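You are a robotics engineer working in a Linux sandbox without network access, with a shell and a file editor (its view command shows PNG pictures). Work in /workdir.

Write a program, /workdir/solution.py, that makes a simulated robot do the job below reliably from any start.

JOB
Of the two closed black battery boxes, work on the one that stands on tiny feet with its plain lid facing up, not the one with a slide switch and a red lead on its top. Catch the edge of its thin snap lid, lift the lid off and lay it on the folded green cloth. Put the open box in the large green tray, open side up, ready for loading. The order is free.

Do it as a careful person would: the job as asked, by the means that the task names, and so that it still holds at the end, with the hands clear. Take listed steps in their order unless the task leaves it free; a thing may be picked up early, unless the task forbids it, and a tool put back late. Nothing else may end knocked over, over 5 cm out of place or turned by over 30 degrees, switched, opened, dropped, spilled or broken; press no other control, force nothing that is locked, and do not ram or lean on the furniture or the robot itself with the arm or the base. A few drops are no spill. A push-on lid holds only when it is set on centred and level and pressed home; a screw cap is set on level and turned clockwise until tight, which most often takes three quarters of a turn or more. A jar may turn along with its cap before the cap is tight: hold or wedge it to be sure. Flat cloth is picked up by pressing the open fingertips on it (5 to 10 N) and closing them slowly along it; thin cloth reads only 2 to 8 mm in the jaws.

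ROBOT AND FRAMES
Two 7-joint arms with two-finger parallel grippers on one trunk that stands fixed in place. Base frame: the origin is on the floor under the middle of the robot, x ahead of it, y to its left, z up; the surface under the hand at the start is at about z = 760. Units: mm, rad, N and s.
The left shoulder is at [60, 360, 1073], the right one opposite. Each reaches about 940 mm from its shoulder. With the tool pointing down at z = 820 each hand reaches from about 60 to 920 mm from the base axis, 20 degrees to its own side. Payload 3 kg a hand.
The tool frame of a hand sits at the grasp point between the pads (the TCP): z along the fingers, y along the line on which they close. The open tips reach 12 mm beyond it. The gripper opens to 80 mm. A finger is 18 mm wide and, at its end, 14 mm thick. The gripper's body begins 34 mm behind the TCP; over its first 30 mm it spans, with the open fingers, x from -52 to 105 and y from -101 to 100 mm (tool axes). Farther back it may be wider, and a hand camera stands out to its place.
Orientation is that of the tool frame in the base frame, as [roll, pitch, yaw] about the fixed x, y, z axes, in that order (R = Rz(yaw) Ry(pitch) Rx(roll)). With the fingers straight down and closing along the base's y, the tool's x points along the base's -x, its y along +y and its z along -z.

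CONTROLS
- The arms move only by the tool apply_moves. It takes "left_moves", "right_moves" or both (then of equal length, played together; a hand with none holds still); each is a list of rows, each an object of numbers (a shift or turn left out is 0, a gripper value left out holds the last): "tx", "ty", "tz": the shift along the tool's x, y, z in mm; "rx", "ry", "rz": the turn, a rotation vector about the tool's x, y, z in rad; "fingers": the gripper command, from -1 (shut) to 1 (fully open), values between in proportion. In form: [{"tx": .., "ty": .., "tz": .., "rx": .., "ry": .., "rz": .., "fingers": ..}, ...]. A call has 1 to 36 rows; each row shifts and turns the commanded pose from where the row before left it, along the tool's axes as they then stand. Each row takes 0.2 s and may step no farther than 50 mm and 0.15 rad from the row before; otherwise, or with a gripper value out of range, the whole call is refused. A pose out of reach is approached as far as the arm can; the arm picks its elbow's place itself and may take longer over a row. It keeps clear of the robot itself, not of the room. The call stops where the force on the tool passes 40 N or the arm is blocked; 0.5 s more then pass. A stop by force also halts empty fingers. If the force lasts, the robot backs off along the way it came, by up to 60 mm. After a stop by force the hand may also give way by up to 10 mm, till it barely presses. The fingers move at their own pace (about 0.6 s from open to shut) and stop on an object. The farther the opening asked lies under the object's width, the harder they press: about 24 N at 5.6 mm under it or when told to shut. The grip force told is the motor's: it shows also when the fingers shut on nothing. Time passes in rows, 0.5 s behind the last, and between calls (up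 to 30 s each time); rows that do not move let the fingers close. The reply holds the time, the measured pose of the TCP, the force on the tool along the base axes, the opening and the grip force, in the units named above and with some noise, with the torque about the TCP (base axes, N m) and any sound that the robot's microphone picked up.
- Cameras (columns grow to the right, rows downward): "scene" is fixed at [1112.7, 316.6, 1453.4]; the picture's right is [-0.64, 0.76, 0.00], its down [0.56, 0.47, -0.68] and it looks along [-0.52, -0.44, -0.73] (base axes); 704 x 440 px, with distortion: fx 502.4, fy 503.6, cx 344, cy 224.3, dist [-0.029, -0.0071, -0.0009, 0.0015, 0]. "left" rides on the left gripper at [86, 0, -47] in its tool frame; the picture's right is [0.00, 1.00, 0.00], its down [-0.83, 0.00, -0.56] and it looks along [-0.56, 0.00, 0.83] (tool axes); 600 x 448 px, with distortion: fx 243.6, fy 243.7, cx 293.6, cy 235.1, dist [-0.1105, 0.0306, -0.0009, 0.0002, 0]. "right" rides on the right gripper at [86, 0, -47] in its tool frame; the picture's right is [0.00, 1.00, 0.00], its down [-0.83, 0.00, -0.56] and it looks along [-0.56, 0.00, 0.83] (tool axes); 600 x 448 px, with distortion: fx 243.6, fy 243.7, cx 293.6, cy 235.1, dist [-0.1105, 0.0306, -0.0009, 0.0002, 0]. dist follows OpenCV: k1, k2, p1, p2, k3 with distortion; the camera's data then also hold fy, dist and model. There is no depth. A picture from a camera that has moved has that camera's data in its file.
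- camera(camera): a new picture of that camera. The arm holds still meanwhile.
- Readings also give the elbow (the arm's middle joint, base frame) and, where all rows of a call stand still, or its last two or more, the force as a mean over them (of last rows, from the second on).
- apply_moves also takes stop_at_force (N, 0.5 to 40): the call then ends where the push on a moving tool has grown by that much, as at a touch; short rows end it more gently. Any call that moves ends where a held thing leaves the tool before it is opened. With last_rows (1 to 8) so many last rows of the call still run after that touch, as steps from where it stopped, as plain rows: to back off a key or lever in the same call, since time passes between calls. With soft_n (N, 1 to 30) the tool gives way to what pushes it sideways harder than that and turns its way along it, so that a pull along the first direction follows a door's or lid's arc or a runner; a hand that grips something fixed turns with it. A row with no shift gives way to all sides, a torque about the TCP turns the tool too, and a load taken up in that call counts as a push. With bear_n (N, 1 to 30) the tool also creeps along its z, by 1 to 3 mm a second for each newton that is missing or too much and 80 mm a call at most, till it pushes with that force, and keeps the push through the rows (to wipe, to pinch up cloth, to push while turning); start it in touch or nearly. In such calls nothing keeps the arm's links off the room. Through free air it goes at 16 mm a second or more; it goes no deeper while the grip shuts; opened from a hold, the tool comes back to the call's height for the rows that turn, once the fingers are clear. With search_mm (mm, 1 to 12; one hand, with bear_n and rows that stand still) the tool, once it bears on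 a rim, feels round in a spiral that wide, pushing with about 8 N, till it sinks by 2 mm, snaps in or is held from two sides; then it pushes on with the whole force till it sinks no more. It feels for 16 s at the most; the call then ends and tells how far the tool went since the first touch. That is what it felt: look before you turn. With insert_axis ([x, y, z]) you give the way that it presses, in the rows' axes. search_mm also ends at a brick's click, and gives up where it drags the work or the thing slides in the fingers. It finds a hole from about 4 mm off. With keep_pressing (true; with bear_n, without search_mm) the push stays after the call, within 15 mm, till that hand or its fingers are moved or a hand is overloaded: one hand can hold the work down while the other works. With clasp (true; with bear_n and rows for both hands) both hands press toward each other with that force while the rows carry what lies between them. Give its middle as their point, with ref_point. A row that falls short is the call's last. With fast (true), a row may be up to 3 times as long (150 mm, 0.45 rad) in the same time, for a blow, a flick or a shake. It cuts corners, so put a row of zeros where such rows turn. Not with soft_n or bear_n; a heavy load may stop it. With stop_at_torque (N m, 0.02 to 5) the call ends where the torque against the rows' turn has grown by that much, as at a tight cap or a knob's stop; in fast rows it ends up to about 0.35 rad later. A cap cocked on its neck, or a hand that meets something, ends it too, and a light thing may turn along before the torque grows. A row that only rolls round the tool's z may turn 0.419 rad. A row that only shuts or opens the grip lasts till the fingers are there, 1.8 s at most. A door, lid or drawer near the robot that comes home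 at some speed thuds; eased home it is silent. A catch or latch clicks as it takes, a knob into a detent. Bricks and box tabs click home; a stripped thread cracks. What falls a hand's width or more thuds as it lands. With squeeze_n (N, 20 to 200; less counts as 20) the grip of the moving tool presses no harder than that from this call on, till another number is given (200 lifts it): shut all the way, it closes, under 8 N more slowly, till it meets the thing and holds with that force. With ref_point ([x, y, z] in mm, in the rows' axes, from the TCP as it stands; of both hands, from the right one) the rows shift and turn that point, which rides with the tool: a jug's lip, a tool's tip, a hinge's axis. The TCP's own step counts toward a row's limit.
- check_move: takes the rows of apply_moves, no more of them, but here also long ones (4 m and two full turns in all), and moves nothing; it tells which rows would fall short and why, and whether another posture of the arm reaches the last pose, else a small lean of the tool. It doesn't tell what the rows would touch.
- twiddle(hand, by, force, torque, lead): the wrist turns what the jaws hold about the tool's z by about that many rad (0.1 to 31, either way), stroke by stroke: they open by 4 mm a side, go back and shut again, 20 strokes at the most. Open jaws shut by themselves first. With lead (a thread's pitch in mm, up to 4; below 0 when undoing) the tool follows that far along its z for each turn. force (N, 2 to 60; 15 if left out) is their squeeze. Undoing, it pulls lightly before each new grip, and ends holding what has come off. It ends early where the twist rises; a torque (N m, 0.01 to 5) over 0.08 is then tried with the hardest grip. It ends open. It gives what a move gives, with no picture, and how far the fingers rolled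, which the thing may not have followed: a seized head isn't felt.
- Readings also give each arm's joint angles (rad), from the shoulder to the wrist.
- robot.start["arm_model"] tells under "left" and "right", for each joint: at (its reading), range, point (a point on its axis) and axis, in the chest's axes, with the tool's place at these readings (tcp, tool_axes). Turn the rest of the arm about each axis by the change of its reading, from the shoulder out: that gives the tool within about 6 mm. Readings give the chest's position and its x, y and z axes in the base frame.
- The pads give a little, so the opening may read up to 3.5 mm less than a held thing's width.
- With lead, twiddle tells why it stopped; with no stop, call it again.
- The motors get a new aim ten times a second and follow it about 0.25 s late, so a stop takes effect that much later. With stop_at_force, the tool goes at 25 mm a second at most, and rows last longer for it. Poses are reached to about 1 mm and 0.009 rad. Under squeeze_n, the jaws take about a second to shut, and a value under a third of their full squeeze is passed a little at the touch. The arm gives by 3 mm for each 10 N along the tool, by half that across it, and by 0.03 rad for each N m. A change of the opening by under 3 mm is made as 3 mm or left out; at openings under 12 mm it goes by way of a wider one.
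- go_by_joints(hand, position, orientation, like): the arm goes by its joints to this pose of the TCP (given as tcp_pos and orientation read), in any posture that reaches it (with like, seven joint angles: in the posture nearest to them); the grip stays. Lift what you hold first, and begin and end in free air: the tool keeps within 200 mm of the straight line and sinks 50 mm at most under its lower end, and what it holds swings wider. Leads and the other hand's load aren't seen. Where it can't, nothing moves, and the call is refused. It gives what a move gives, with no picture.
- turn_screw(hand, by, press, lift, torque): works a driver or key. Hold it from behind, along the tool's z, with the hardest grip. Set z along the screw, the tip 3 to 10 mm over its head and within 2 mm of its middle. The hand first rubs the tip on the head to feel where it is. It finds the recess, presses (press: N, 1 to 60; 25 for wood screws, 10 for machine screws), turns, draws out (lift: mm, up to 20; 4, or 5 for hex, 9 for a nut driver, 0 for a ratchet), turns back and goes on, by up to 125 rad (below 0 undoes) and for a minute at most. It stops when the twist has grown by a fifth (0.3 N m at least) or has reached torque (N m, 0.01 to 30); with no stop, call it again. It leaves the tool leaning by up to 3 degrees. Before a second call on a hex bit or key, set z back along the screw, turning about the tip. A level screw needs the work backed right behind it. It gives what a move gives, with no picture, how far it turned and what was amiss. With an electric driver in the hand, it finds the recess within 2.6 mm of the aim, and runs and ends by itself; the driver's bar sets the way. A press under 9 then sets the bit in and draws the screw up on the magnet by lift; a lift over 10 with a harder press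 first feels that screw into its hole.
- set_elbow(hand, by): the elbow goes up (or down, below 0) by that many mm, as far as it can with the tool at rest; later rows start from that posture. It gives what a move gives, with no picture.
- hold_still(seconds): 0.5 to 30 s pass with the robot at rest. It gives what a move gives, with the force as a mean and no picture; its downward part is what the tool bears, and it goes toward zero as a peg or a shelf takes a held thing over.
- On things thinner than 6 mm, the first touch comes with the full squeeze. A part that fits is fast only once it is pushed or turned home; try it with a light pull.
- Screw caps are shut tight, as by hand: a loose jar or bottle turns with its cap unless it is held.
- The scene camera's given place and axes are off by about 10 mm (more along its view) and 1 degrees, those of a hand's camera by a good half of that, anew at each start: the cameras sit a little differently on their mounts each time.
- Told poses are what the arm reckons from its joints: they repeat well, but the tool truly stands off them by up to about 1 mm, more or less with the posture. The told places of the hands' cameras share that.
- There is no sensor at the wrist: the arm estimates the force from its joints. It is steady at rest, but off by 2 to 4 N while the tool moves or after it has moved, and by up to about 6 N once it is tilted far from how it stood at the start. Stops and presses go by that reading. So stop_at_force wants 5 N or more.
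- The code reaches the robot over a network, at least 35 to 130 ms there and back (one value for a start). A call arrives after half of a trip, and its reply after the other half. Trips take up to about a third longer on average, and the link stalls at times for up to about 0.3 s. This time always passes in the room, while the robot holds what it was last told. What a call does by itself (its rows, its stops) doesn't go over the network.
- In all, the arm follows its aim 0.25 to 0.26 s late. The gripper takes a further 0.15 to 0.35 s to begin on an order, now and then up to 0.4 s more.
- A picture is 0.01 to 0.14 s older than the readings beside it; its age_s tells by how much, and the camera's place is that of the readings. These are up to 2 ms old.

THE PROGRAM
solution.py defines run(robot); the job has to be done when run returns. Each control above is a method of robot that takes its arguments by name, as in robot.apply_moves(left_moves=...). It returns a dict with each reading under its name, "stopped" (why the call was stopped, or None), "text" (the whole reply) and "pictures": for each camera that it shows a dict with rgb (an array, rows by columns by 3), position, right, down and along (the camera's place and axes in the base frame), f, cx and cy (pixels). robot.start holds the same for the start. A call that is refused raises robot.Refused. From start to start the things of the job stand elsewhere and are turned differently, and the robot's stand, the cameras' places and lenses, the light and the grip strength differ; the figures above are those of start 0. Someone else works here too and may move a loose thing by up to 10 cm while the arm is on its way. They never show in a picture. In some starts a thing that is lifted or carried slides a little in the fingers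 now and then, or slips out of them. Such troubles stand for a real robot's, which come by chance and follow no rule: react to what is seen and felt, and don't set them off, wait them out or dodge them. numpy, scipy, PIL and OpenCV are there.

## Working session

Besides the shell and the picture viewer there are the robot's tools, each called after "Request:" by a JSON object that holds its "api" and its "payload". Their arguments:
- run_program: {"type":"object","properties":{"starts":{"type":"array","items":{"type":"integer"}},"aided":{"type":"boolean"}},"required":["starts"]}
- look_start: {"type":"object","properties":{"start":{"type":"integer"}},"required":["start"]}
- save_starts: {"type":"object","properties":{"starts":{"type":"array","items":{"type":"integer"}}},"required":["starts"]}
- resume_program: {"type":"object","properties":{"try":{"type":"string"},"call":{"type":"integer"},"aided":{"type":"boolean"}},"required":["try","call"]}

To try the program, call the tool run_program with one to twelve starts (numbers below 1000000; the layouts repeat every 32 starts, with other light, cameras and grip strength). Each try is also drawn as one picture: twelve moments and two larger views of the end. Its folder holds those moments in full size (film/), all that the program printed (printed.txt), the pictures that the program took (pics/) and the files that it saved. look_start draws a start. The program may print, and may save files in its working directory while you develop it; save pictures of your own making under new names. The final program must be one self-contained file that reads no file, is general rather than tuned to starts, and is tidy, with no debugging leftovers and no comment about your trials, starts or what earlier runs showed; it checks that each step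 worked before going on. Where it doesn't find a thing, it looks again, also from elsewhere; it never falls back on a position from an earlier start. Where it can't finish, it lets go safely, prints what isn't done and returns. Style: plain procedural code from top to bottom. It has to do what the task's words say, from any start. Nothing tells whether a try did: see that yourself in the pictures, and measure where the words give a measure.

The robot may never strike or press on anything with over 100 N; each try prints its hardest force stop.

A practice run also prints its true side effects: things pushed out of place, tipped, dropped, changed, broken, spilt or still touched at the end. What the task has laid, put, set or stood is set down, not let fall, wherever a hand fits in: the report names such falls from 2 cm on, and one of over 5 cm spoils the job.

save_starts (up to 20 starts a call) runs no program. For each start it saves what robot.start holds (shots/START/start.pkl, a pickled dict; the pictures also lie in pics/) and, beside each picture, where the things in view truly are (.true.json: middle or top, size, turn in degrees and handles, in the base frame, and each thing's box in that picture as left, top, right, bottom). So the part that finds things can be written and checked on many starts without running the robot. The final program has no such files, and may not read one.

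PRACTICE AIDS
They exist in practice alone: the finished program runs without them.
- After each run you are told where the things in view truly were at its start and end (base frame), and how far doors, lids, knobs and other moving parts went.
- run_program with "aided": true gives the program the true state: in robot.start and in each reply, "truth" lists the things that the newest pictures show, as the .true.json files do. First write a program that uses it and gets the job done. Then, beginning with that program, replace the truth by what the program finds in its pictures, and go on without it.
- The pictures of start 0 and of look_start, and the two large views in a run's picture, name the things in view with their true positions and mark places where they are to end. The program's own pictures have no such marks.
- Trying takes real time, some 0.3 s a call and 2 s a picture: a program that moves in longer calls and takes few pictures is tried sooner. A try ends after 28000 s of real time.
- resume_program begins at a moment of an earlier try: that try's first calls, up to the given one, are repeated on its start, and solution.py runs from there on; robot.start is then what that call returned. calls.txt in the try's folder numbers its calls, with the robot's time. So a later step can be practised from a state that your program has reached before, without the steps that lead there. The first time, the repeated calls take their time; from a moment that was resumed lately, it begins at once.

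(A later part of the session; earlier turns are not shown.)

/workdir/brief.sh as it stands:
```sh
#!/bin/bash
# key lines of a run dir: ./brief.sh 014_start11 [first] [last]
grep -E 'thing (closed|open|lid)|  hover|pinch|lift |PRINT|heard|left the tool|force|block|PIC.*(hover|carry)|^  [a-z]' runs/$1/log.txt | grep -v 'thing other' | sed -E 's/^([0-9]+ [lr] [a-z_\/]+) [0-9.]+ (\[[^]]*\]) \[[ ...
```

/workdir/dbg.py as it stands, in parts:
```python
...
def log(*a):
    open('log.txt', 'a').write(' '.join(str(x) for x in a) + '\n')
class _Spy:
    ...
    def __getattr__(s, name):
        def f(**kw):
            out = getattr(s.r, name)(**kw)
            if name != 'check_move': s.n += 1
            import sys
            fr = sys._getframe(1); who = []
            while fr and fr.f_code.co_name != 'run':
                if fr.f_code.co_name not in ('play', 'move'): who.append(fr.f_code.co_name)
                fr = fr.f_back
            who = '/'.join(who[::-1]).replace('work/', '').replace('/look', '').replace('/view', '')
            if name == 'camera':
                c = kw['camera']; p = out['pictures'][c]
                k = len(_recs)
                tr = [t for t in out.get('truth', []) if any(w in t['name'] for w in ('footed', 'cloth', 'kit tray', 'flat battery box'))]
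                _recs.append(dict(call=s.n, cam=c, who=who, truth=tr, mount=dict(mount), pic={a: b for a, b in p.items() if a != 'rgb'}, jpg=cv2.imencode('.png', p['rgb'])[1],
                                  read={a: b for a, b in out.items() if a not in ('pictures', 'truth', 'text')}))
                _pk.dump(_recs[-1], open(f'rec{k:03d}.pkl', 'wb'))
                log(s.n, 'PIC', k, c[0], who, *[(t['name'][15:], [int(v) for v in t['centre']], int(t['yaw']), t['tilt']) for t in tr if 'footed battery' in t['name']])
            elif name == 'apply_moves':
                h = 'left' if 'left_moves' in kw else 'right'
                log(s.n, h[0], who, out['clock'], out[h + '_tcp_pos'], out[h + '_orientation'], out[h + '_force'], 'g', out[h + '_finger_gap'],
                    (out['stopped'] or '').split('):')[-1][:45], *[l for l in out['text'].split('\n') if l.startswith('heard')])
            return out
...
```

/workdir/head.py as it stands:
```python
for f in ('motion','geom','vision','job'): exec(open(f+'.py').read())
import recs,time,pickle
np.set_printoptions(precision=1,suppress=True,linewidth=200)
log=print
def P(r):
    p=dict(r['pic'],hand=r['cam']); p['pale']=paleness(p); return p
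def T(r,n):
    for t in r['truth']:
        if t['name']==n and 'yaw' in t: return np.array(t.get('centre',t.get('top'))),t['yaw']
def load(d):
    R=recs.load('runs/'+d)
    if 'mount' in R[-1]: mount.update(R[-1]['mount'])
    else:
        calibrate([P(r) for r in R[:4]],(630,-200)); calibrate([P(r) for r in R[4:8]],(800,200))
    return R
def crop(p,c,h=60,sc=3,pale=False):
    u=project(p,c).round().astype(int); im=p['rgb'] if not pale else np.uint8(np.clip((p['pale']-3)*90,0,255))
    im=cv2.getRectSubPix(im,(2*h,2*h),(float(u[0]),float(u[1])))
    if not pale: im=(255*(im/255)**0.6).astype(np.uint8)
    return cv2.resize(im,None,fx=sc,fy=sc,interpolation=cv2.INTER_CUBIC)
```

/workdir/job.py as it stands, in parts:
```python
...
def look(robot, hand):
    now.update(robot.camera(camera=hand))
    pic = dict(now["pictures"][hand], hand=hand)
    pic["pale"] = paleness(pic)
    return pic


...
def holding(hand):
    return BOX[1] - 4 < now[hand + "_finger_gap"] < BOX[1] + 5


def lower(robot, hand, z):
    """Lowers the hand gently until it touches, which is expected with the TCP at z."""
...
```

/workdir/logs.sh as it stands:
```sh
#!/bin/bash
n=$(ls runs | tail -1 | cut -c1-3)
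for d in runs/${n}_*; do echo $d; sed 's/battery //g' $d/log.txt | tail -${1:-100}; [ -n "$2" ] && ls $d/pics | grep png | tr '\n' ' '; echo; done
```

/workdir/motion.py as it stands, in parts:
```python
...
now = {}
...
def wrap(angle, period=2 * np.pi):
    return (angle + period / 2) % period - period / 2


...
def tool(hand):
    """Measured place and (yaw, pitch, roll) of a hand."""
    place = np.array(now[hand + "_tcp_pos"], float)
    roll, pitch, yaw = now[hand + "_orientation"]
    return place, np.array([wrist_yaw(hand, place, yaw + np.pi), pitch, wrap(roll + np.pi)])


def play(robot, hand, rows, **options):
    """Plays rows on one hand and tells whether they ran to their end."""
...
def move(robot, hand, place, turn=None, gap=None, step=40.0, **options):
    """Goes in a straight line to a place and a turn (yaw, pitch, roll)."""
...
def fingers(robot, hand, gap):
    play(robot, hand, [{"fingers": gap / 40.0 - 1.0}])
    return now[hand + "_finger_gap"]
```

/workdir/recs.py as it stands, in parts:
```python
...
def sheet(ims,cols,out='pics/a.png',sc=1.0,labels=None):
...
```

View /workdir/pics/a.png

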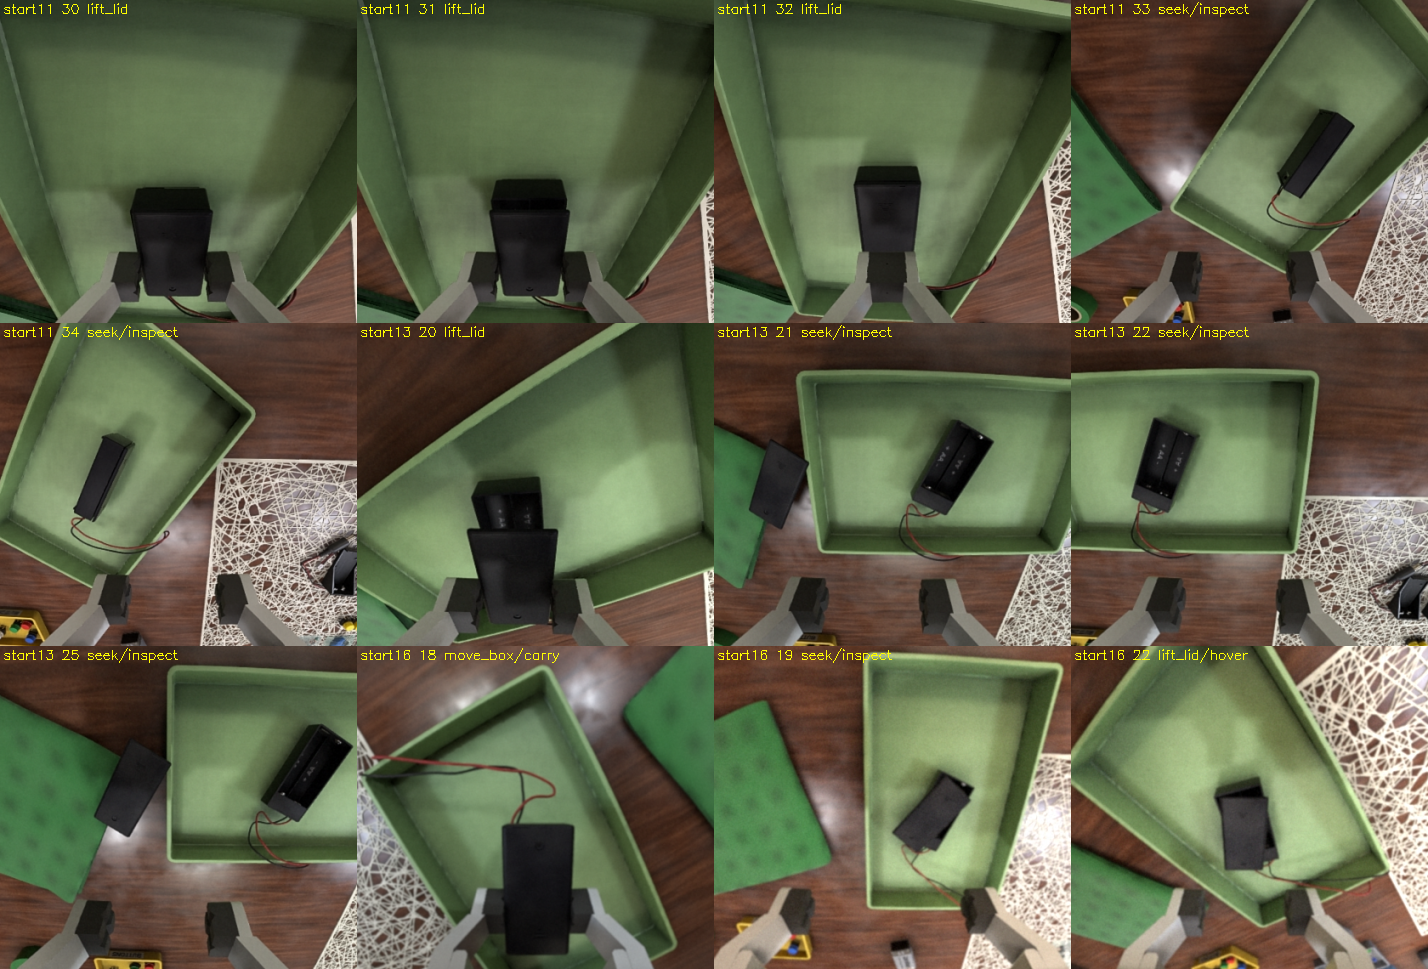

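```bash
cd /workdir
cat > x1.py <<'E'

def work(robot):
    h='right'
    p,t=tool(h); log('start',p,t,now['right_finger_gap'],now['right_gripper_force'])
    move(robot,h,p+[0,0,7],step=3)
    for i in range(2):
        now.update(robot.hold_still(seconds=15)); look(robot,h); log('gap',now['right_finger_gap'])
    for dz in (14,20,26,32):
        move(robot,h,p+[0,0,dz],step=3); look(robot,h)
        if not holding(h): return
    for i in range(8):
        move(robot,h,p+[0,-150*((i+1)%2),32],step=20); look(robot,h)
        if not holding(h): return
E
cat > mkx.sh <<'E'
cat motion.py geom.py vision.py job.py $1 dbg.py > solution.py
E
chmod +x mkx.sh; ./mkx.sh x1.py; sed -i "s/'g', out\[h + '_finger_gap'\],/'g', out[h + '_finger_gap'], out[h + '_gripper_force'],/" dbg.py;  ./mkx.sh x1.py; grep -E '^(11[5-7]) ' runs/014_start11/log.txt | cut -c1-150; sed -n '115,118p' runs/014_start11/calls.txt | cut -c1-150
```

```text
115 r lift_lid/settle 162.0 [667.9, -129.8, 790.8] [-3.138, 0.004, 2.62] [0.4, -1.9, -0.8] g 42.0 
116 r lift_lid/fingers 163.7 [667.9, -129.8, 791.1] [-3.138, -0.003, 2.62] [0.2, -1.5, 1.1] g 31.7  heard: pop
117 PIC 30 r lift_lid ('box', [668, -131, 771], -120, 0) ('box lid', [669, -131, 780], -120, 0)
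115 162.0 s apply_moves
116 163.7 s apply_moves
117 163.7 s camera
118 165.3 s apply_moves
```

Request:
{"api": "resume_program", "payload": {"try": "014_start11", "call": 116, "aided": true}}

```text
start 11: the program ran to its end; ended at 205 s after 12 calls; force stops 0; side effects: box a tipped; picture: runs/015_start11/film.png
truly, at the start (base frame, mm): footed battery box middle [864.0, 123.0, 770.0], turned -94.0 degrees; folded cleaning cloth middle [695.0, -375.0, 770.0], turned -60.0 degrees; kit tray top [667.0, -133.0, 762.0], turned -36.0 degrees; red jumper pin middle [702.0, 277.0, 763.0], turned 162.0 degrees; purple nine volt battery middle [747.0, 216.0, 769.0], turned -89.0 degrees; alkaline battery middle [748.0, 239.0, 768.0], turned 3.0 degrees; alkaline battery middle [748.0, 253.0, 768.0], turned 3.0 degrees; red battery lead middle [765.0, 152.0, 771.0]; black battery lead middle [767.0, 154.0, 770.0]; barrel plug middle [750.0, 103.0, 766.0], turned 123.0 degrees; red jumper wire middle [715.0, 312.0, 762.0]; black jumper pin middle [730.0, 310.0, 763.0], turned -73.0 degrees; red jumper wire middle [729.0, 314.0, 762.0]; orange jumper pin middle [737.0, 306.0, 763.0], turned -91.0 degrees; flat battery box lid middle [789.0, 178.0, 762.0], turned 86.0 degrees; flat battery box middle [789.0, 178.0, 771.0], turned 86.0 degrees
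truly, at the end (base frame, mm): footed battery box middle [716.0, -72.0, 789.0], turned -45.0 degrees; folded cleaning cloth middle [695.0, -375.0, 770.0], turned -60.0 degrees; kit tray top [669.0, -133.0, 762.0], turned -36.0 degrees; propeller middle [558.0, -566.0, 804.0], turned to 0.0 degrees (shut 0.0, open 360.0); motor module middle [550.0, -560.0, 780.0], turned -90.0 degrees; lamp module middle [650.0, -560.0, 775.0], turned -90.0 degrees; red jumper pin middle [702.0, 277.0, 763.0], turned 162.0 degrees; red jumper wire middle [715.0, 312.0, 762.0]; black jumper wire middle [720.0, 353.0, 762.0]; black jumper pin middle [730.0, 310.0, 763.0], turned -73.0 degrees; red jumper wire middle [729.0, 314.0, 762.0]; orange jumper wire middle [736.0, 354.0, 762.0]; orange jumper pin middle [737.0, 306.0, 763.0], turned -91.0 degrees; green jumper wire middle [742.0, 358.0, 762.0]; white jumper wire middle [748.0, 354.0, 762.0]; alkaline battery middle [748.0, 253.0, 768.0], turned 3.0 degrees
truly, parts that move: propeller turns from 0 (shut) to 360 (open) degrees: 0 at the start, 0 to 0 on the way, 0 at the end; yellow button cap slides from 0 (shut) to 0 (open) mm: -0 at the start, -0 to -0 on the way, -0 at the end; red button cap slides from 0 (shut) to 0 (open) mm: -0 at the start, -0 to -0 on the way, -0 at the end; green button cap slides from 0 (shut) to 0 (open) mm: -0 at the start, -0 to -0 on the way, -0 at the end; blue button cap slides from 0 (shut) to 0 (open) mm: -0 at the start, -0 to -0 on the way, -0 at the end; white button cap slides from 0 (shut) to 0 (open) mm: -0 at the start, -0 to -0 on the way, -0 at the end
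Done: the open box stands in the tray and its lid lies on the cloth.
```

```bash
cd /workdir && ./logs.sh 40 | cut -c1-170
```

```text
runs/015_start11
start [ 667.9 -129.9  791.2] [-0.5 -0.   0. ] 31.7 43.8
1 r work 165.2 [667.8, -130.0, 797.8] [-3.14, -0.003, 2.62] [1.3, -0.3, 0.1] g 31.7 43.8 
3 PIC 0 r look ('box', [669, -131, 771], -119, 0) ('box lid', [669, -131, 787], -120, 0)
gap 31.7
5 PIC 1 r look ('box', [669, -131, 771], -119, 0) ('box lid', [669, -131, 787], -120, 0)
gap 31.7
6 r work 198.1 [667.5, -129.9, 805.3] [-3.14, -0.003, 2.62] [0.3, -0.7, 0.0] g 31.7 43.7 
7 PIC 2 r look ('box', [669, -131, 771], -119, 0) ('box lid', [669, -131, 794], -120, 0)
8 r work 199.3 [668.5, -130.7, 811.7] [-3.14, -0.003, 2.62] [0.2, 0.8, -1.4] g 0.0 31.6  the held thing left the tool; the commanded 
9 PIC 3 r look ('box', [667, -132, 771], -114, 0) ('box lid', [665, -138, 780], -121, 1)
PRINT Done: the open box stands in the tray and its lid lies on the cloth.
10 l rest 200.5 [539.9, 329.9, 1000.0] [3.138, -0.438, -0.063] [0.6, -0.4, 0.4] g 42.5 0.1 
11 r rest/rise 201.9 [668.5, -130.5, 835.5] [-3.14, -0.003, 2.62] [-0.4, -0.7, -0.6] g 0.0 32.1 
12 r rest 205.1 [499.6, -500.1, 1000.3] [3.14, -0.175, -3.14] [-0.9, -1.2, -0.2] g 0.0 31.7 
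```

```bash
cd /workdir && ls runs/015_start11 runs/015_start11/film; cat runs/015_start11/calls.txt | tail -8; python3 - <<'E'
exec(open('head.py').read())
import glob
R=recs.load('runs/015_start11')
ims=[R[k]['pic']['rgb'][100:400,130:470] for k in (2,3)]
ims=[(255*(i/255)**0.55).astype(np.uint8) for i in ims]
ims=[cv2.resize(i,None,fx=1.4,fy=1.4) for i in ims]
f=cv2.imread('runs/015_start11/film.png')[...,::-1]
ims+=[cv2.resize(f[400:600,640:960][40:160,90:230],None,fx=3.4,fy=3.4),cv2.resize(f[400:600,960:][40:160,90:230],None,fx=3.4,fy=3.4),f[600:,100:576],f[600:,800:1276]]
recs.sheet(ims,3)
E
```

```text
runs/015_start11:
calls.txt
film
film.png
log.txt
pics
printed.txt
rec000.pkl
rec001.pkl
rec002.pkl
rec003.pkl
solution.py

runs/015_start11/film:
00_0s.png
01_19s.png
02_31s.png
03_49s.png
04_61s.png
05_82s.png
06_93s.png
07_111s.png
08_124s.png
09_148s.png
10_165s.png
11_205s.png
121 196.6 s camera
122 198.1 s apply_moves
123 198.2 s camera
124 199.3 s apply_moves
125 199.3 s camera
126 200.5 s apply_moves
127 201.9 s apply_moves
128 205.1 s apply_moves
```

View /workdir/pics/a.png

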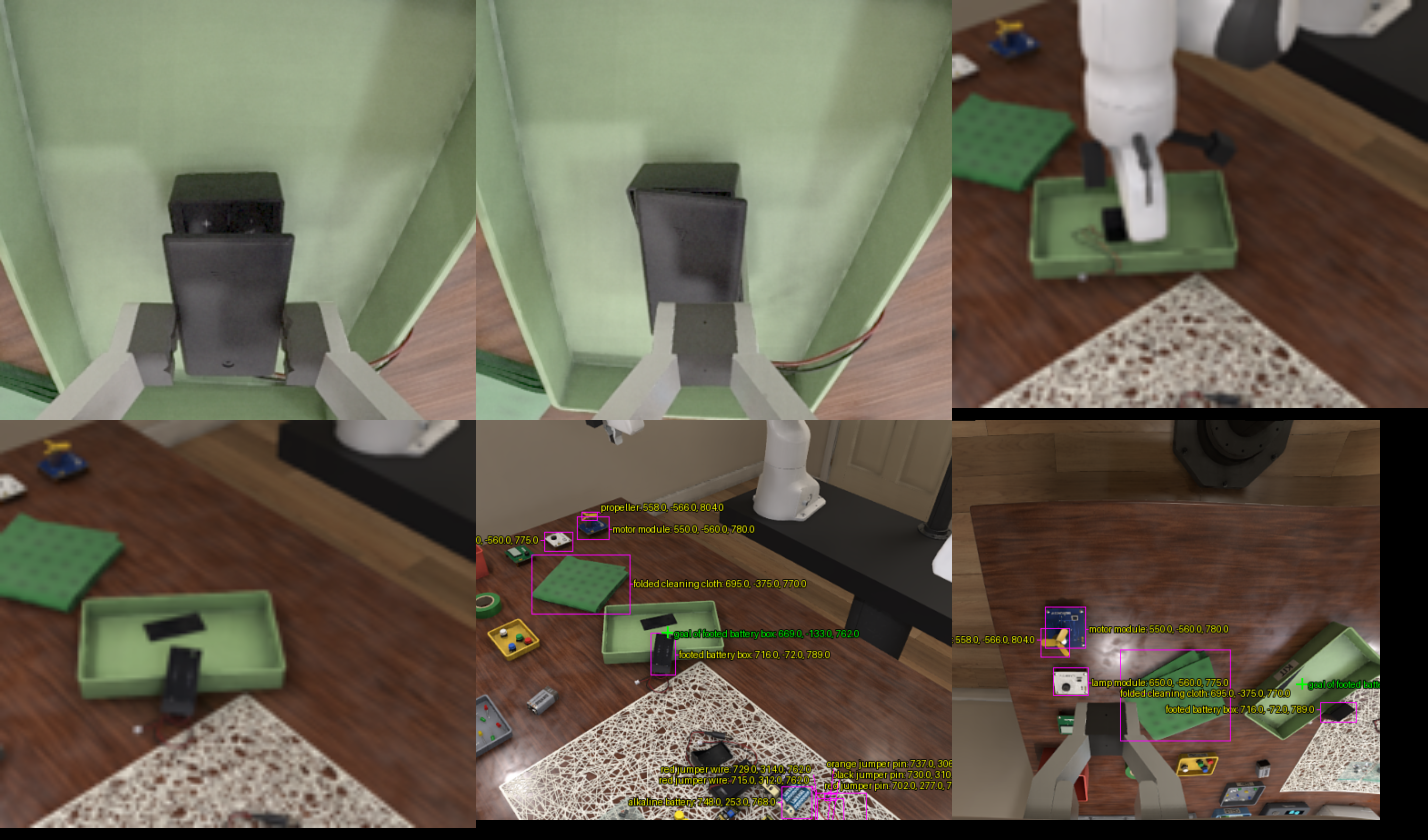

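```bash
cd /workdir && cat > x1.py <<'E'

def work(robot):
    for i in range(14):
        now.update(robot.hold_still(seconds=0.5)); look(robot,'right'); log(now['clock'],[l for l in now['text'].split('\n') if 'heard' in l])
def rest(robot,hand): pass
E
./mkx.sh x1.py
```

```text
(no output)
```

Request:
{"api": "resume_program", "payload": {"try": "015_start11", "call": 124, "aided": true}}

```text
start 11: the program ran to its end; ended at 216 s after 28 calls; force stops 0; side effects: box a/cap is still touched; picture: runs/016_start11/film.png
truly, at the start (base frame, mm): footed battery box middle [864.0, 123.0, 770.0], turned -94.0 degrees; folded cleaning cloth middle [695.0, -375.0, 770.0], turned -60.0 degrees; kit tray top [667.0, -133.0, 762.0], turned -36.0 degrees; red jumper pin middle [702.0, 277.0, 763.0], turned 162.0 degrees; purple nine volt battery middle [747.0, 216.0, 769.0], turned -89.0 degrees; alkaline battery middle [748.0, 239.0, 768.0], turned 3.0 degrees; alkaline battery middle [748.0, 253.0, 768.0], turned 3.0 degrees; red battery lead middle [765.0, 152.0, 771.0]; black battery lead middle [767.0, 154.0, 770.0]; barrel plug middle [750.0, 103.0, 766.0], turned 123.0 degrees; red jumper wire middle [715.0, 312.0, 762.0]; black jumper pin middle [730.0, 310.0, 763.0], turned -73.0 degrees; red jumper wire middle [729.0, 314.0, 762.0]; orange jumper pin middle [737.0, 306.0, 763.0], turned -91.0 degrees; flat battery box lid middle [789.0, 178.0, 762.0], turned 86.0 degrees; flat battery box middle [789.0, 178.0, 771.0], turned 86.0 degrees
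truly, at the end (base frame, mm): footed battery box middle [669.0, -131.0, 771.0], turned -119.0 degrees; folded cleaning cloth middle [695.0, -375.0, 770.0], turned -60.0 degrees; footed battery box lid middle [670.0, -131.0, 801.0], turned -120.0 degrees; kit tray middle [669.0, -133.0, 774.0], turned -36.0 degrees; red battery lead middle [724.0, -124.0, 778.0]; black battery lead middle [730.0, -127.0, 776.0]; barrel plug middle [750.0, 103.0, 766.0], turned 118.0 degrees; red button cap middle [873.0, -273.0, 773.0], slid to -0.0 (shut 0.0, open 0.0); flat box plug middle [779.0, 94.0, 763.0], turned -121.0 degrees; worn grey nine volt battery middle [921.0, -130.0, 768.0], turned -76.0 degrees; black holder lead middle [794.0, 94.0, 764.0]; red holder lead middle [795.0, 95.0, 764.0]; green button cap middle [881.0, -293.0, 773.0], slid to -0.0 (shut 0.0, open 0.0); push button middle [881.0, -293.0, 765.0], turned -40.0 degrees; blue button cap middle [903.0, -278.0, 773.0], slid to -0.0 (shut 0.0, open 0.0); push button middle [903.0, -278.0, 765.0], turned -115.0 degrees
truly, parts that move: red button cap slides from 0 (shut) to 0 (open) mm: -0 at the start, -0 to -0 on the way, -0 at the end; green button cap slides from 0 (shut) to 0 (open) mm: -0 at the start, -0 to -0 on the way, -0 at the end; blue button cap slides from 0 (shut) to 0 (open) mm: -0 at the start, -0 to -0 on the way, -0 at the end
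Done: the open box stands in the tray and its lid lies on the cloth.
```

```bash
cd /workdir && ./logs.sh 40 | grep PIC | cut -c1-170
```

```text
2 PIC 0 r look ('box', [669, -131, 771], -119, 0) ('box lid', [670, -131, 801], -120, 0)
4 PIC 1 r look ('box', [669, -131, 771], -119, 0) ('box lid', [670, -131, 801], -120, 0)
6 PIC 2 r look ('box', [669, -131, 771], -119, 0) ('box lid', [670, -131, 801], -120, 0)
8 PIC 3 r look ('box', [669, -131, 771], -119, 0) ('box lid', [670, -131, 801], -120, 0)
10 PIC 4 r look ('box', [669, -131, 771], -119, 0) ('box lid', [670, -131, 801], -120, 0)
12 PIC 5 r look ('box', [669, -131, 771], -119, 0) ('box lid', [670, -131, 801], -120, 0)
14 PIC 6 r look ('box', [669, -131, 771], -119, 0) ('box lid', [670, -131, 801], -120, 0)
16 PIC 7 r look ('box', [669, -131, 771], -119, 0) ('box lid', [670, -131, 801], -120, 0)
18 PIC 8 r look ('box', [669, -131, 771], -119, 0) ('box lid', [670, -131, 801], -120, 0)
20 PIC 9 r look ('box', [669, -131, 771], -119, 0) ('box lid', [670, -131, 801], -120, 0)
22 PIC 10 r look ('box', [669, -131, 771], -119, 0) ('box lid', [670, -131, 801], -120, 0)
24 PIC 11 r look ('box', [669, -131, 771], -119, 0) ('box lid', [670, -131, 801], -120, 0)
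26 PIC 12 r look ('box', [669, -131, 771], -119, 0) ('box lid', [670, -131, 801], -120, 0)
28 PIC 13 r look ('box', [669, -131, 771], -119, 0) ('box lid', [670, -131, 801], -120, 0)
```

```bash
cd /workdir && cat > x1.py <<'E'

def work(robot):
    h='right'
    p,t=tool(h); log('start',p,t,now['right_finger_gap'],now['right_gripper_force'])
    for i in range(12):
        for d,s in (([0,0,7],3),([0,0,26],3),([0,-150,26],20),([0,0,26],20)):
            move(robot,h,p+d,step=s)
            if not holding(h): log('LOST',i,d); look(robot,h); return
    look(robot,h)
    move(robot,h,p+[3,5,8],(t[0]+0.12,0),step=3); look(robot,h)
    fingers(robot,h,43); move(robot,h,p+[3,5,30],step=5)
    for i in range(8):
        now.update(robot.hold_still(seconds=1.5)); look(robot,'right'); log(now['clock'],[l for l in now['text'].split('\n') if 'heard' in l])
def rest(robot,hand): pass
E
./mkx.sh x1.py; grep -h -B0 'lift_lid/fingers.*pop' runs/014_start{12,14,17,9,10}/log.txt | cut -c1-140;  grep -h pinch runs/014_start{12,14,17,9,10}/log.txt
```

```text
53 r lift_lid/fingers 89.7 [629.4, -154.2, 791.5] [-3.137, 0.004, 2.618] [-2.6, 0.4, 0.6] g 32.0  heard: pop
--
61 r lift_lid/fingers 96.0 [620.7, -152.3, 792.6] [3.142, 0.0, 2.63] [0.1, 0.5, 1.4] g 32.0  heard: pop
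--
52 r lift_lid/fingers 90.7 [655.8, -141.5, 792.2] [3.14, 0.004, 2.611] [-0.7, 3.1, 2.2] g 32.0  heard: pop
--
55 r lift_lid/fingers 96.4 [650.8, -89.1, 793.2] [3.136, -0.002, 2.614] [-0.8, -0.3, 2.0] g 32.1  heard: pop
--
52 r lift_lid/fingers 93.5 [674.4, -195.4, 791.4] [3.14, -0.005, 2.663] [-0.2, 0.0, 0.5] g 31.9  heard: pop
  pinch 793.6 2.2 2.1 32.0 heard: pop
  pinch 794.3 2.2 1.9 32.1 
  pinch 794.3 1.8 1.7 32.0 heard: pop
  pinch 793.5 2.2 1.3 32.0 heard: pop
  pinch 794.1 2.0 0.9 32.1 heard: pop
  pinch 793.4 2.1 2.0 31.9 heard: pop
```

Request:
{"api": "resume_program", "payload": {"try": "014_start17", "call": 52, "aided": true}}

```text
start 17: the program ran to its end; ended at 233 s after 69 calls; force stops 0; side effects: none; picture: runs/017_start17/film.png
truly, at the start (base frame, mm): footed battery box middle [814.0, 123.0, 770.0], turned -94.0 degrees; folded cleaning cloth middle [645.0, -388.0, 770.0], turned 121.0 degrees; kit tray top [654.0, -141.0, 762.0], turned 24.0 degrees; kit tray middle [654.0, -141.0, 774.0], turned 24.0 degrees; purple nine volt battery middle [697.0, 216.0, 769.0], turned -89.0 degrees; alkaline battery middle [698.0, 239.0, 768.0], turned 3.0 degrees; alkaline battery middle [698.0, 253.0, 768.0], turned 3.0 degrees; red button cap middle [823.0, -273.0, 773.0], slid to -0.0 (shut 0.0, open 0.0); red jumper wire middle [665.0, 312.0, 762.0]; red battery lead middle [715.0, 152.0, 771.0]; green button cap middle [831.0, -293.0, 773.0], slid to -0.0 (shut 0.0, open 0.0); black battery lead middle [717.0, 154.0, 770.0]; red jumper wire middle [679.0, 314.0, 762.0]; propeller middle [508.0, -566.0, 804.0], turned to 0.0 degrees (shut 0.0, open 360.0); barrel plug middle [700.0, 103.0, 766.0], turned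 123.0 degrees; black jumper wire middle [670.0, 353.0, 762.0]
truly, at the end (base frame, mm): footed battery box middle [656.0, -136.0, 771.0], turned -118.0 degrees; folded cleaning cloth middle [645.0, -388.0, 770.0], turned 121.0 degrees; kit tray top [654.0, -141.0, 762.0], turned 24.0 degrees; footed battery box lid middle [658.0, -136.0, 781.0], turned -114.0 degrees; kit tray middle [654.0, -141.0, 774.0], turned 24.0 degrees; red battery lead middle [725.0, -132.0, 781.0]; black battery lead middle [729.0, -133.0, 779.0]; worn grey nine volt battery middle [871.0, -130.0, 768.0], turned -76.0 degrees; red button cap middle [823.0, -273.0, 773.0], slid to -0.0 (shut 0.0, open 0.0); green button cap middle [831.0, -293.0, 773.0], slid to -0.0 (shut 0.0, open 0.0); push button middle [831.0, -293.0, 765.0], turned -40.0 degrees; blue button cap middle [853.0, -278.0, 773.0], slid to -0.0 (shut 0.0, open 0.0); push button middle [853.0, -278.0, 765.0], turned -115.0 degrees; barrel plug middle [700.0, 103.0, 766.0], turned 171.0 degrees; buttons tray middle [840.0, -300.0, 767.0], turned -90.0 degrees; black holder lead middle [744.0, 94.0, 764.0]
truly, parts that move: red button cap slides from 0 (shut) to 0 (open) mm: -0 at the start, -0 to -0 on the way, -0 at the end; green button cap slides from 0 (shut) to 0 (open) mm: -0 at the start, -0 to -0 on the way, -0 at the end; propeller turns from 0 (shut) to 360 (open) degrees: 0 at the start, 0 to 0 on the way, 0 at the end; blue button cap slides from 0 (shut) to 0 (open) mm: -0 at the start, -0 to -0 on the way, -0 at the end; white button cap slides from 0 (shut) to 0 (open) mm: -0 at the start, -0 to -0 on the way, -0 at the end; yellow button cap slides from 0 (shut) to 0 (open) mm: -0 at the start, -0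 to -0 on the way, -0 at the end
Done: the open box stands in the tray and its lid lies on the cloth.
```

```bash
cd /workdir && ./logs.sh 100 | grep -E 'PIC|LOST|start|heard' | cut -c1-170
```

```text
runs/017_start17
start [ 655.4 -141.6  792.2] [-0.5  0.  -0. ] 32.0 22.5
49 PIC 0 r look ('box', [656, -136, 771], -118, 0) ('box lid', [655, -142, 808], -120, 0)
51 PIC 1 r look ('box', [656, -136, 771], -118, 0) ('box lid', [658, -136, 789], -114, 1)
55 PIC 2 r look ('box', [656, -136, 771], -118, 0) ('box lid', [658, -136, 781], -114, 0)
57 PIC 3 r look ('box', [656, -136, 771], -118, 0) ('box lid', [658, -136, 781], -114, 0)
59 PIC 4 r look ('box', [656, -136, 771], -118, 0) ('box lid', [658, -136, 781], -114, 0)
61 PIC 5 r look ('box', [656, -136, 771], -118, 0) ('box lid', [658, -136, 781], -114, 0)
63 PIC 6 r look ('box', [656, -136, 771], -118, 0) ('box lid', [658, -136, 781], -114, 0)
65 PIC 7 r look ('box', [656, -136, 771], -118, 0) ('box lid', [658, -136, 781], -114, 0)
67 PIC 8 r look ('box', [656, -136, 771], -118, 0) ('box lid', [658, -136, 781], -114, 0)
69 PIC 9 r look ('box', [656, -136, 771], -118, 0) ('box lid', [658, -136, 781], -114, 0)
```

```bash
cd /workdir && grep -E '^(5[0-4]|6[3-9]|7[0-9]) ' runs/014_start16/log.txt | cut -c1-170; echo;  grep -E '^(12[0-6]) ' runs/014_start11/log.txt | cut -c1-190;  echo; grep -E '^(5[6-9]|6[0-4]) ' runs/014_start20/log.txt | cut -c1-190
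```

```text
50 PIC 18 l move_box/carry ('box', [655, -104, 812], -120, 6) ('box lid', [656, -104, 825], -120, 1)
51 l move_box/lower 99.2 [645.9, -99.0, 792.3] [-3.136, -0.431, -0.524] [-1.7, -0.1, -0.5] g 32.7 
52 l move_box/lower 101.9 [646.0, -98.9, 783.0] [-3.138, -0.44, -0.523] [0.3, -0.6, -0.1] g 32.7  the force on the tool changed by as much as 
53 l move_box/let_go/fingers 103.0 [646.1, -98.8, 783.0] [3.136, -0.436, -0.52] [0.3, -0.7, 0.2] g 42.8 
54 l move_box/let_go/rise 104.8 [646.3, -99.0, 835.0] [3.138, -0.436, -0.52] [0.6, 1.2, -0.4] g 42.8 
63 PIC 22 r lift_lid/hover ('box', [661, -108, 771], -114, 1) ('box lid', [663, -115, 781], -130, 1)
64 r lift_lid 122.9 [661.6, -114.7, 800.2] [-3.137, 0.003, 2.449] [2.0, 0.4, 0.5] g 15.0 
65 r lift_lid 127.4 [661.9, -114.4, 792.9] [-3.14, -0.005, 2.448] [1.3, 0.8, 0.2] g 15.0  the force on the tool changed by as much as 
66 r lift_lid 129.6 [663.1, -113.7, 792.1] [3.136, -0.001, 2.449] [0.5, 0.6, 11.3] g 15.0 
67 r lift_lid 131.8 [662.1, -114.4, 792.6] [3.14, -0.003, 2.449] [1.3, 1.2, 4.7] g 15.0 
68 r lift_lid 133.1 [661.1, -114.8, 795.7] [-3.14, 0.004, 2.44] [0.8, 0.9, -1.3] g 15.0 
69 r lift_lid/fingers 134.3 [661.2, -114.9, 795.8] [-3.14, 0.004, 2.44] [0.8, 0.8, -1.2] g 42.0 
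70 r lift_lid/settle 135.7 [661.4, -114.4, 790.8] [3.138, -0.004, 2.449] [1.6, -0.4, 1.1] g 42.0 
71 r lift_lid/settle 137.0 [661.4, -114.4, 790.8] [3.138, -0.004, 2.449] [1.6, -0.3, 1.3] g 42.1 
72 r lift_lid/settle 138.2 [661.8, -114.7, 790.8] [-3.14, 0.0, 2.444] [0.6, -0.7, 2.7] g 42.0 
73 r lift_lid/settle 139.5 [661.8, -114.7, 790.8] [-3.14, 0.0, 2.444] [0.8, -0.7, 2.8] g 42.1 
74 r lift_lid/settle 140.7 [661.7, -114.7, 790.8] [-3.14, 0.0, 2.444] [0.7, -0.7, 2.7] g 42.1 
75 r lift_lid/settle 141.9 [661.7, -114.7, 790.8] [-3.14, 0.0, 2.444] [0.7, -0.6, 2.7] g 42.1 
76 r lift_lid/settle 143.2 [661.7, -114.7, 790.8] [-3.14, 0.0, 2.444] [0.6, -0.6, 2.7] g 42.1 
77 r lift_lid/settle 144.4 [662.1, -114.6, 790.6] [3.138, 0.002, 2.451] [0.4, -0.8, 4.5] g 42.1 
78 r lift_lid/fingers 146.4 [661.9, -114.5, 789.1] [-3.14, -0.002, 2.45] [2.4, 0.1, -0.3] g 1.6 
79 r lift_lid/fingers 147.6 [662.0, -114.5, 789.2] [-3.14, -0.002, 2.45] [2.3, 0.1, -0.3] g 41.7 

120 r lift_lid 166.9 [668.0, -130.3, 812.5] [-3.138, 0.005, 2.62] [-0.1, -2.6, -1.1] g 0.0  the held thing left the tool; the commanded 
121 PIC 32 r lift_lid ('box', [669, -131, 771], -120, 0) ('box lid', [669, -131, 781], -120, 0)
122 r lift_lid 170.1 [668.5, -130.3, 794.0] [-3.14, -0.003, 2.62] [-0.5, -1.7, 0.3] g 0.0  the force on the tool changed by as much as  heard: snap
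123 r lift_lid/fingers 171.4 [668.5, -130.3, 794.1] [-3.14, -0.003, 2.62] [-0.4, -1.3, -0.4] g 42.1 
124 r lift_lid/settle 172.8 [669.2, -129.8, 793.6] [3.138, -0.002, 2.62] [0.4, -0.2, 4.0] g 42.2 
125 r lift_lid/settle 174.0 [669.3, -129.8, 793.2] [3.133, 0.0, 2.621] [-0.1, 1.0, 7.1] g 42.2 
126 r lift_lid/settle 175.1 [668.9, -129.8, 793.3] [3.131, 0.002, 2.62] [2.4, -0.2, 8.6] g 42.4 

56 PIC 17 r lift_lid ('box', [699, -208, 771], -119, 0) ('box lid', [699, -208, 786], -120, 0)
57 r lift_lid 102.1 [696.9, -207.4, 817.1] [3.14, 0.002, 2.616] [-0.5, 0.2, -1.3] g 21.8  the held thing left the tool; the commanded 
58 PIC 18 r lift_lid ('box', [698, -208, 771], -118, 0) ('box lid', [698, -208, 781], -120, 0)
59 r lift_lid 106.0 [697.3, -207.3, 793.7] [3.14, 0.002, 2.616] [-1.3, 0.4, 5.1] g 0.0 
60 r lift_lid/fingers 107.5 [697.2, -207.3, 794.0] [3.141, 0.002, 2.616] [-0.2, 0.9, 0.0] g 42.0 
61 r lift_lid/settle 108.9 [697.1, -208.7, 791.2] [-3.14, 0.002, 2.616] [-1.2, -1.1, 7.6] g 42.2 
62 r lift_lid/settle 110.1 [697.6, -208.5, 791.0] [-3.14, -0.004, 2.616] [-1.8, -1.4, 9.1] g 42.2 
63 r lift_lid/settle 111.2 [697.4, -208.5, 790.5] [-3.138, -0.002, 2.616] [-1.1, -2.3, 10.0] g 42.2 
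64 r lift_lid/settle 112.3 [695.9, -207.1, 784.9] [3.14, -0.005, 2.616] [-0.5, -0.4, -0.7] g 42.0 
```

```bash
cd /workdir
cat > x1.py <<'E'

def truth(robot,name):
    r=robot.camera(camera='right')
    t=[t for t in r['truth'] if t['name']==name][0]
    return np.array(t['centre']),np.radians(t['yaw']+90)
def work(robot):
    h='right'
    p,t=tool(h); LID='footed battery box lid'
    move(robot,h,p+[0,0,26],step=3)
    for spot,z,mode in (((595,-168),774.5,'plain'),((595,-168),774.5,'bear'),((480,-250),772,'plain'),((480,-250),772,'up'),((480,-250),772,'ends'),((645,-388),792,'plain'),((645,-388),792,'bear')):
        turn=(np.radians(114-180) if spot[0]==595 else tool(h)[1][0],0)
        move(robot,h,[*spot,816],turn,step=20); lower(robot,h,z); gap=now['right_finger_gap']; fingers(robot,h,43 if gap<40 else 79); move(robot,h,[*spot,840],step=20)
        c,yaw=truth(robot,LID); turn=(wrap(yaw+(np.pi/2 if mode=='ends' else 0),np.pi),0)
        move(robot,h,[*c[:2],810],turn,gap=80 if mode=='ends' else 41); zt=lower(robot,h,z)
        if mode=='bear': play(robot,h,[{}]*6,bear_n=2)
        if mode=='up': move(robot,h,tool(h)[0]+[0,0,0.6])
        z1=tool(h)[0][2]; f=now['right_force']
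        g=fingers(robot,h,0); z2=tool(h)[0][2]
        move(robot,h,[*c[:2],816],step=5)
        log('RES',mode,c,round(zt,1),round(z1,1),round(z2,1),f,g,now['right_finger_gap'],truth(robot,LID)[0])
        if now['right_finger_gap']<20: return
E
./mkx.sh x1.py
```

```text
(no output)
```

Request:
{"api": "resume_program", "payload": {"try": "014_start17", "call": 52, "aided": true}}

```text
start 17: the program crashed; ended at 123 s after 19 calls; force stops 0; side effects: box a tipped; box a was dropped, not set down; footed battery box was let fall 5 cm into its place; picture: runs/018_start17/film.png
truly, at the start (base frame, mm): footed battery box middle [814.0, 123.0, 770.0], turned -94.0 degrees; folded cleaning cloth middle [645.0, -388.0, 770.0], turned 121.0 degrees; kit tray top [654.0, -141.0, 762.0], turned 24.0 degrees; kit tray middle [654.0, -141.0, 774.0], turned 24.0 degrees; purple nine volt battery middle [697.0, 216.0, 769.0], turned -89.0 degrees; alkaline battery middle [698.0, 239.0, 768.0], turned 3.0 degrees; alkaline battery middle [698.0, 253.0, 768.0], turned 3.0 degrees; red button cap middle [823.0, -273.0, 773.0], slid to -0.0 (shut 0.0, open 0.0); red jumper wire middle [665.0, 312.0, 762.0]; red battery lead middle [715.0, 152.0, 771.0]; green button cap middle [831.0, -293.0, 773.0], slid to -0.0 (shut 0.0, open 0.0); black battery lead middle [717.0, 154.0, 770.0]; red jumper wire middle [679.0, 314.0, 762.0]; propeller middle [508.0, -566.0, 804.0], turned to 0.0 degrees (shut 0.0, open 360.0); barrel plug middle [700.0, 103.0, 766.0], turned 123.0 degrees; black jumper wire middle [670.0, 353.0, 762.0]
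truly, at the end (base frame, mm): footed battery box middle [689.0, -143.0, 771.0], turned 98.0 degrees; folded cleaning cloth middle [645.0, -388.0, 770.0], turned 121.0 degrees; kit tray top [653.0, -146.0, 762.0], turned 23.0 degrees; footed battery box lid middle [596.0, -167.0, 763.0], turned -156.0 degrees; kit tray middle [653.0, -146.0, 774.0], turned 23.0 degrees; footed battery box switch middle [716.0, -137.0, 776.0], slid to -3.0 (shut -3.0, open 0.0); red battery lead middle [744.0, -107.0, 777.0]; black battery lead middle [743.0, -105.0, 775.0]; red button cap middle [823.0, -273.0, 773.0], slid to -0.0 (shut 0.0, open 0.0); red jumper wire middle [665.0, 312.0, 762.0]; black jumper wire middle [670.0, 353.0, 762.0]; green button cap middle [831.0, -293.0, 773.0], slid to -0.0 (shut 0.0, open 0.0); red jumper wire middle [679.0, 314.0, 762.0]; orange jumper wire middle [686.0, 354.0, 762.0]; green jumper wire middle [692.0, 358.0, 762.0]; white jumper wire middle [698.0, 353.0, 762.0]
truly, parts that move: red button cap slides from 0 (shut) to 0 (open) mm: -0 at the start, -0 to -0 on the way, -0 at the end; green button cap slides from 0 (shut) to 0 (open) mm: -0 at the start, -0 to -0 on the way, -0 at the end; propeller turns from 0 (shut) to 360 (open) degrees: 0 at the start, 0 to 0 on the way, 0 at the end; blue button cap slides from 0 (shut) to 0 (open) mm: -0 at the start, -0 to -0 on the way, -0 at the end; footed battery box switch slides from -3 (shut) to 0 (open) mm: -3 at the start, -3 to -3 on the way, -3 at the end
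Traceback (most recent call last):
  File "solution.py", line 716, in run
    _run(_Spy(robot))
    ~~~~^^^^^^^^^^^^^
  File "solution.py", line 651, in run
    work(robot)
    ~~~~^^^^^^^
  File "solution.py", line 669, in work
    c,yaw=truth(robot,LID); turn=(wrap(yaw+(np.pi/2 if mode=='ends' else 0),np.pi),0)
          ~~~~~^^^^^^^^^^^
  File "solution.py", line 659, in truth
    r=robot.camera(camera='right')
  File "solution.py", line 706, in f
    log(s.n, 'PIC', k, c[0], who, *[(t['name'][15:], [int(v) for v in t['centre']], int(t['yaw']), t['tilt']) for t in tr if 'footed battery' in t['name']])
                                                                                        ~^^^^^^^
KeyError: 'yaw'
```

```bash
cd /workdir && ./logs.sh 200 | grep -E 'RES|LOST|heard' | cut -c1-170
```

```text
RES plain [ 594. -164.  763.] 774.3 774.3 774.3 [0.0, -0.7, -1.6] 32.0 32.0 [ 594. -165.  804.]
```

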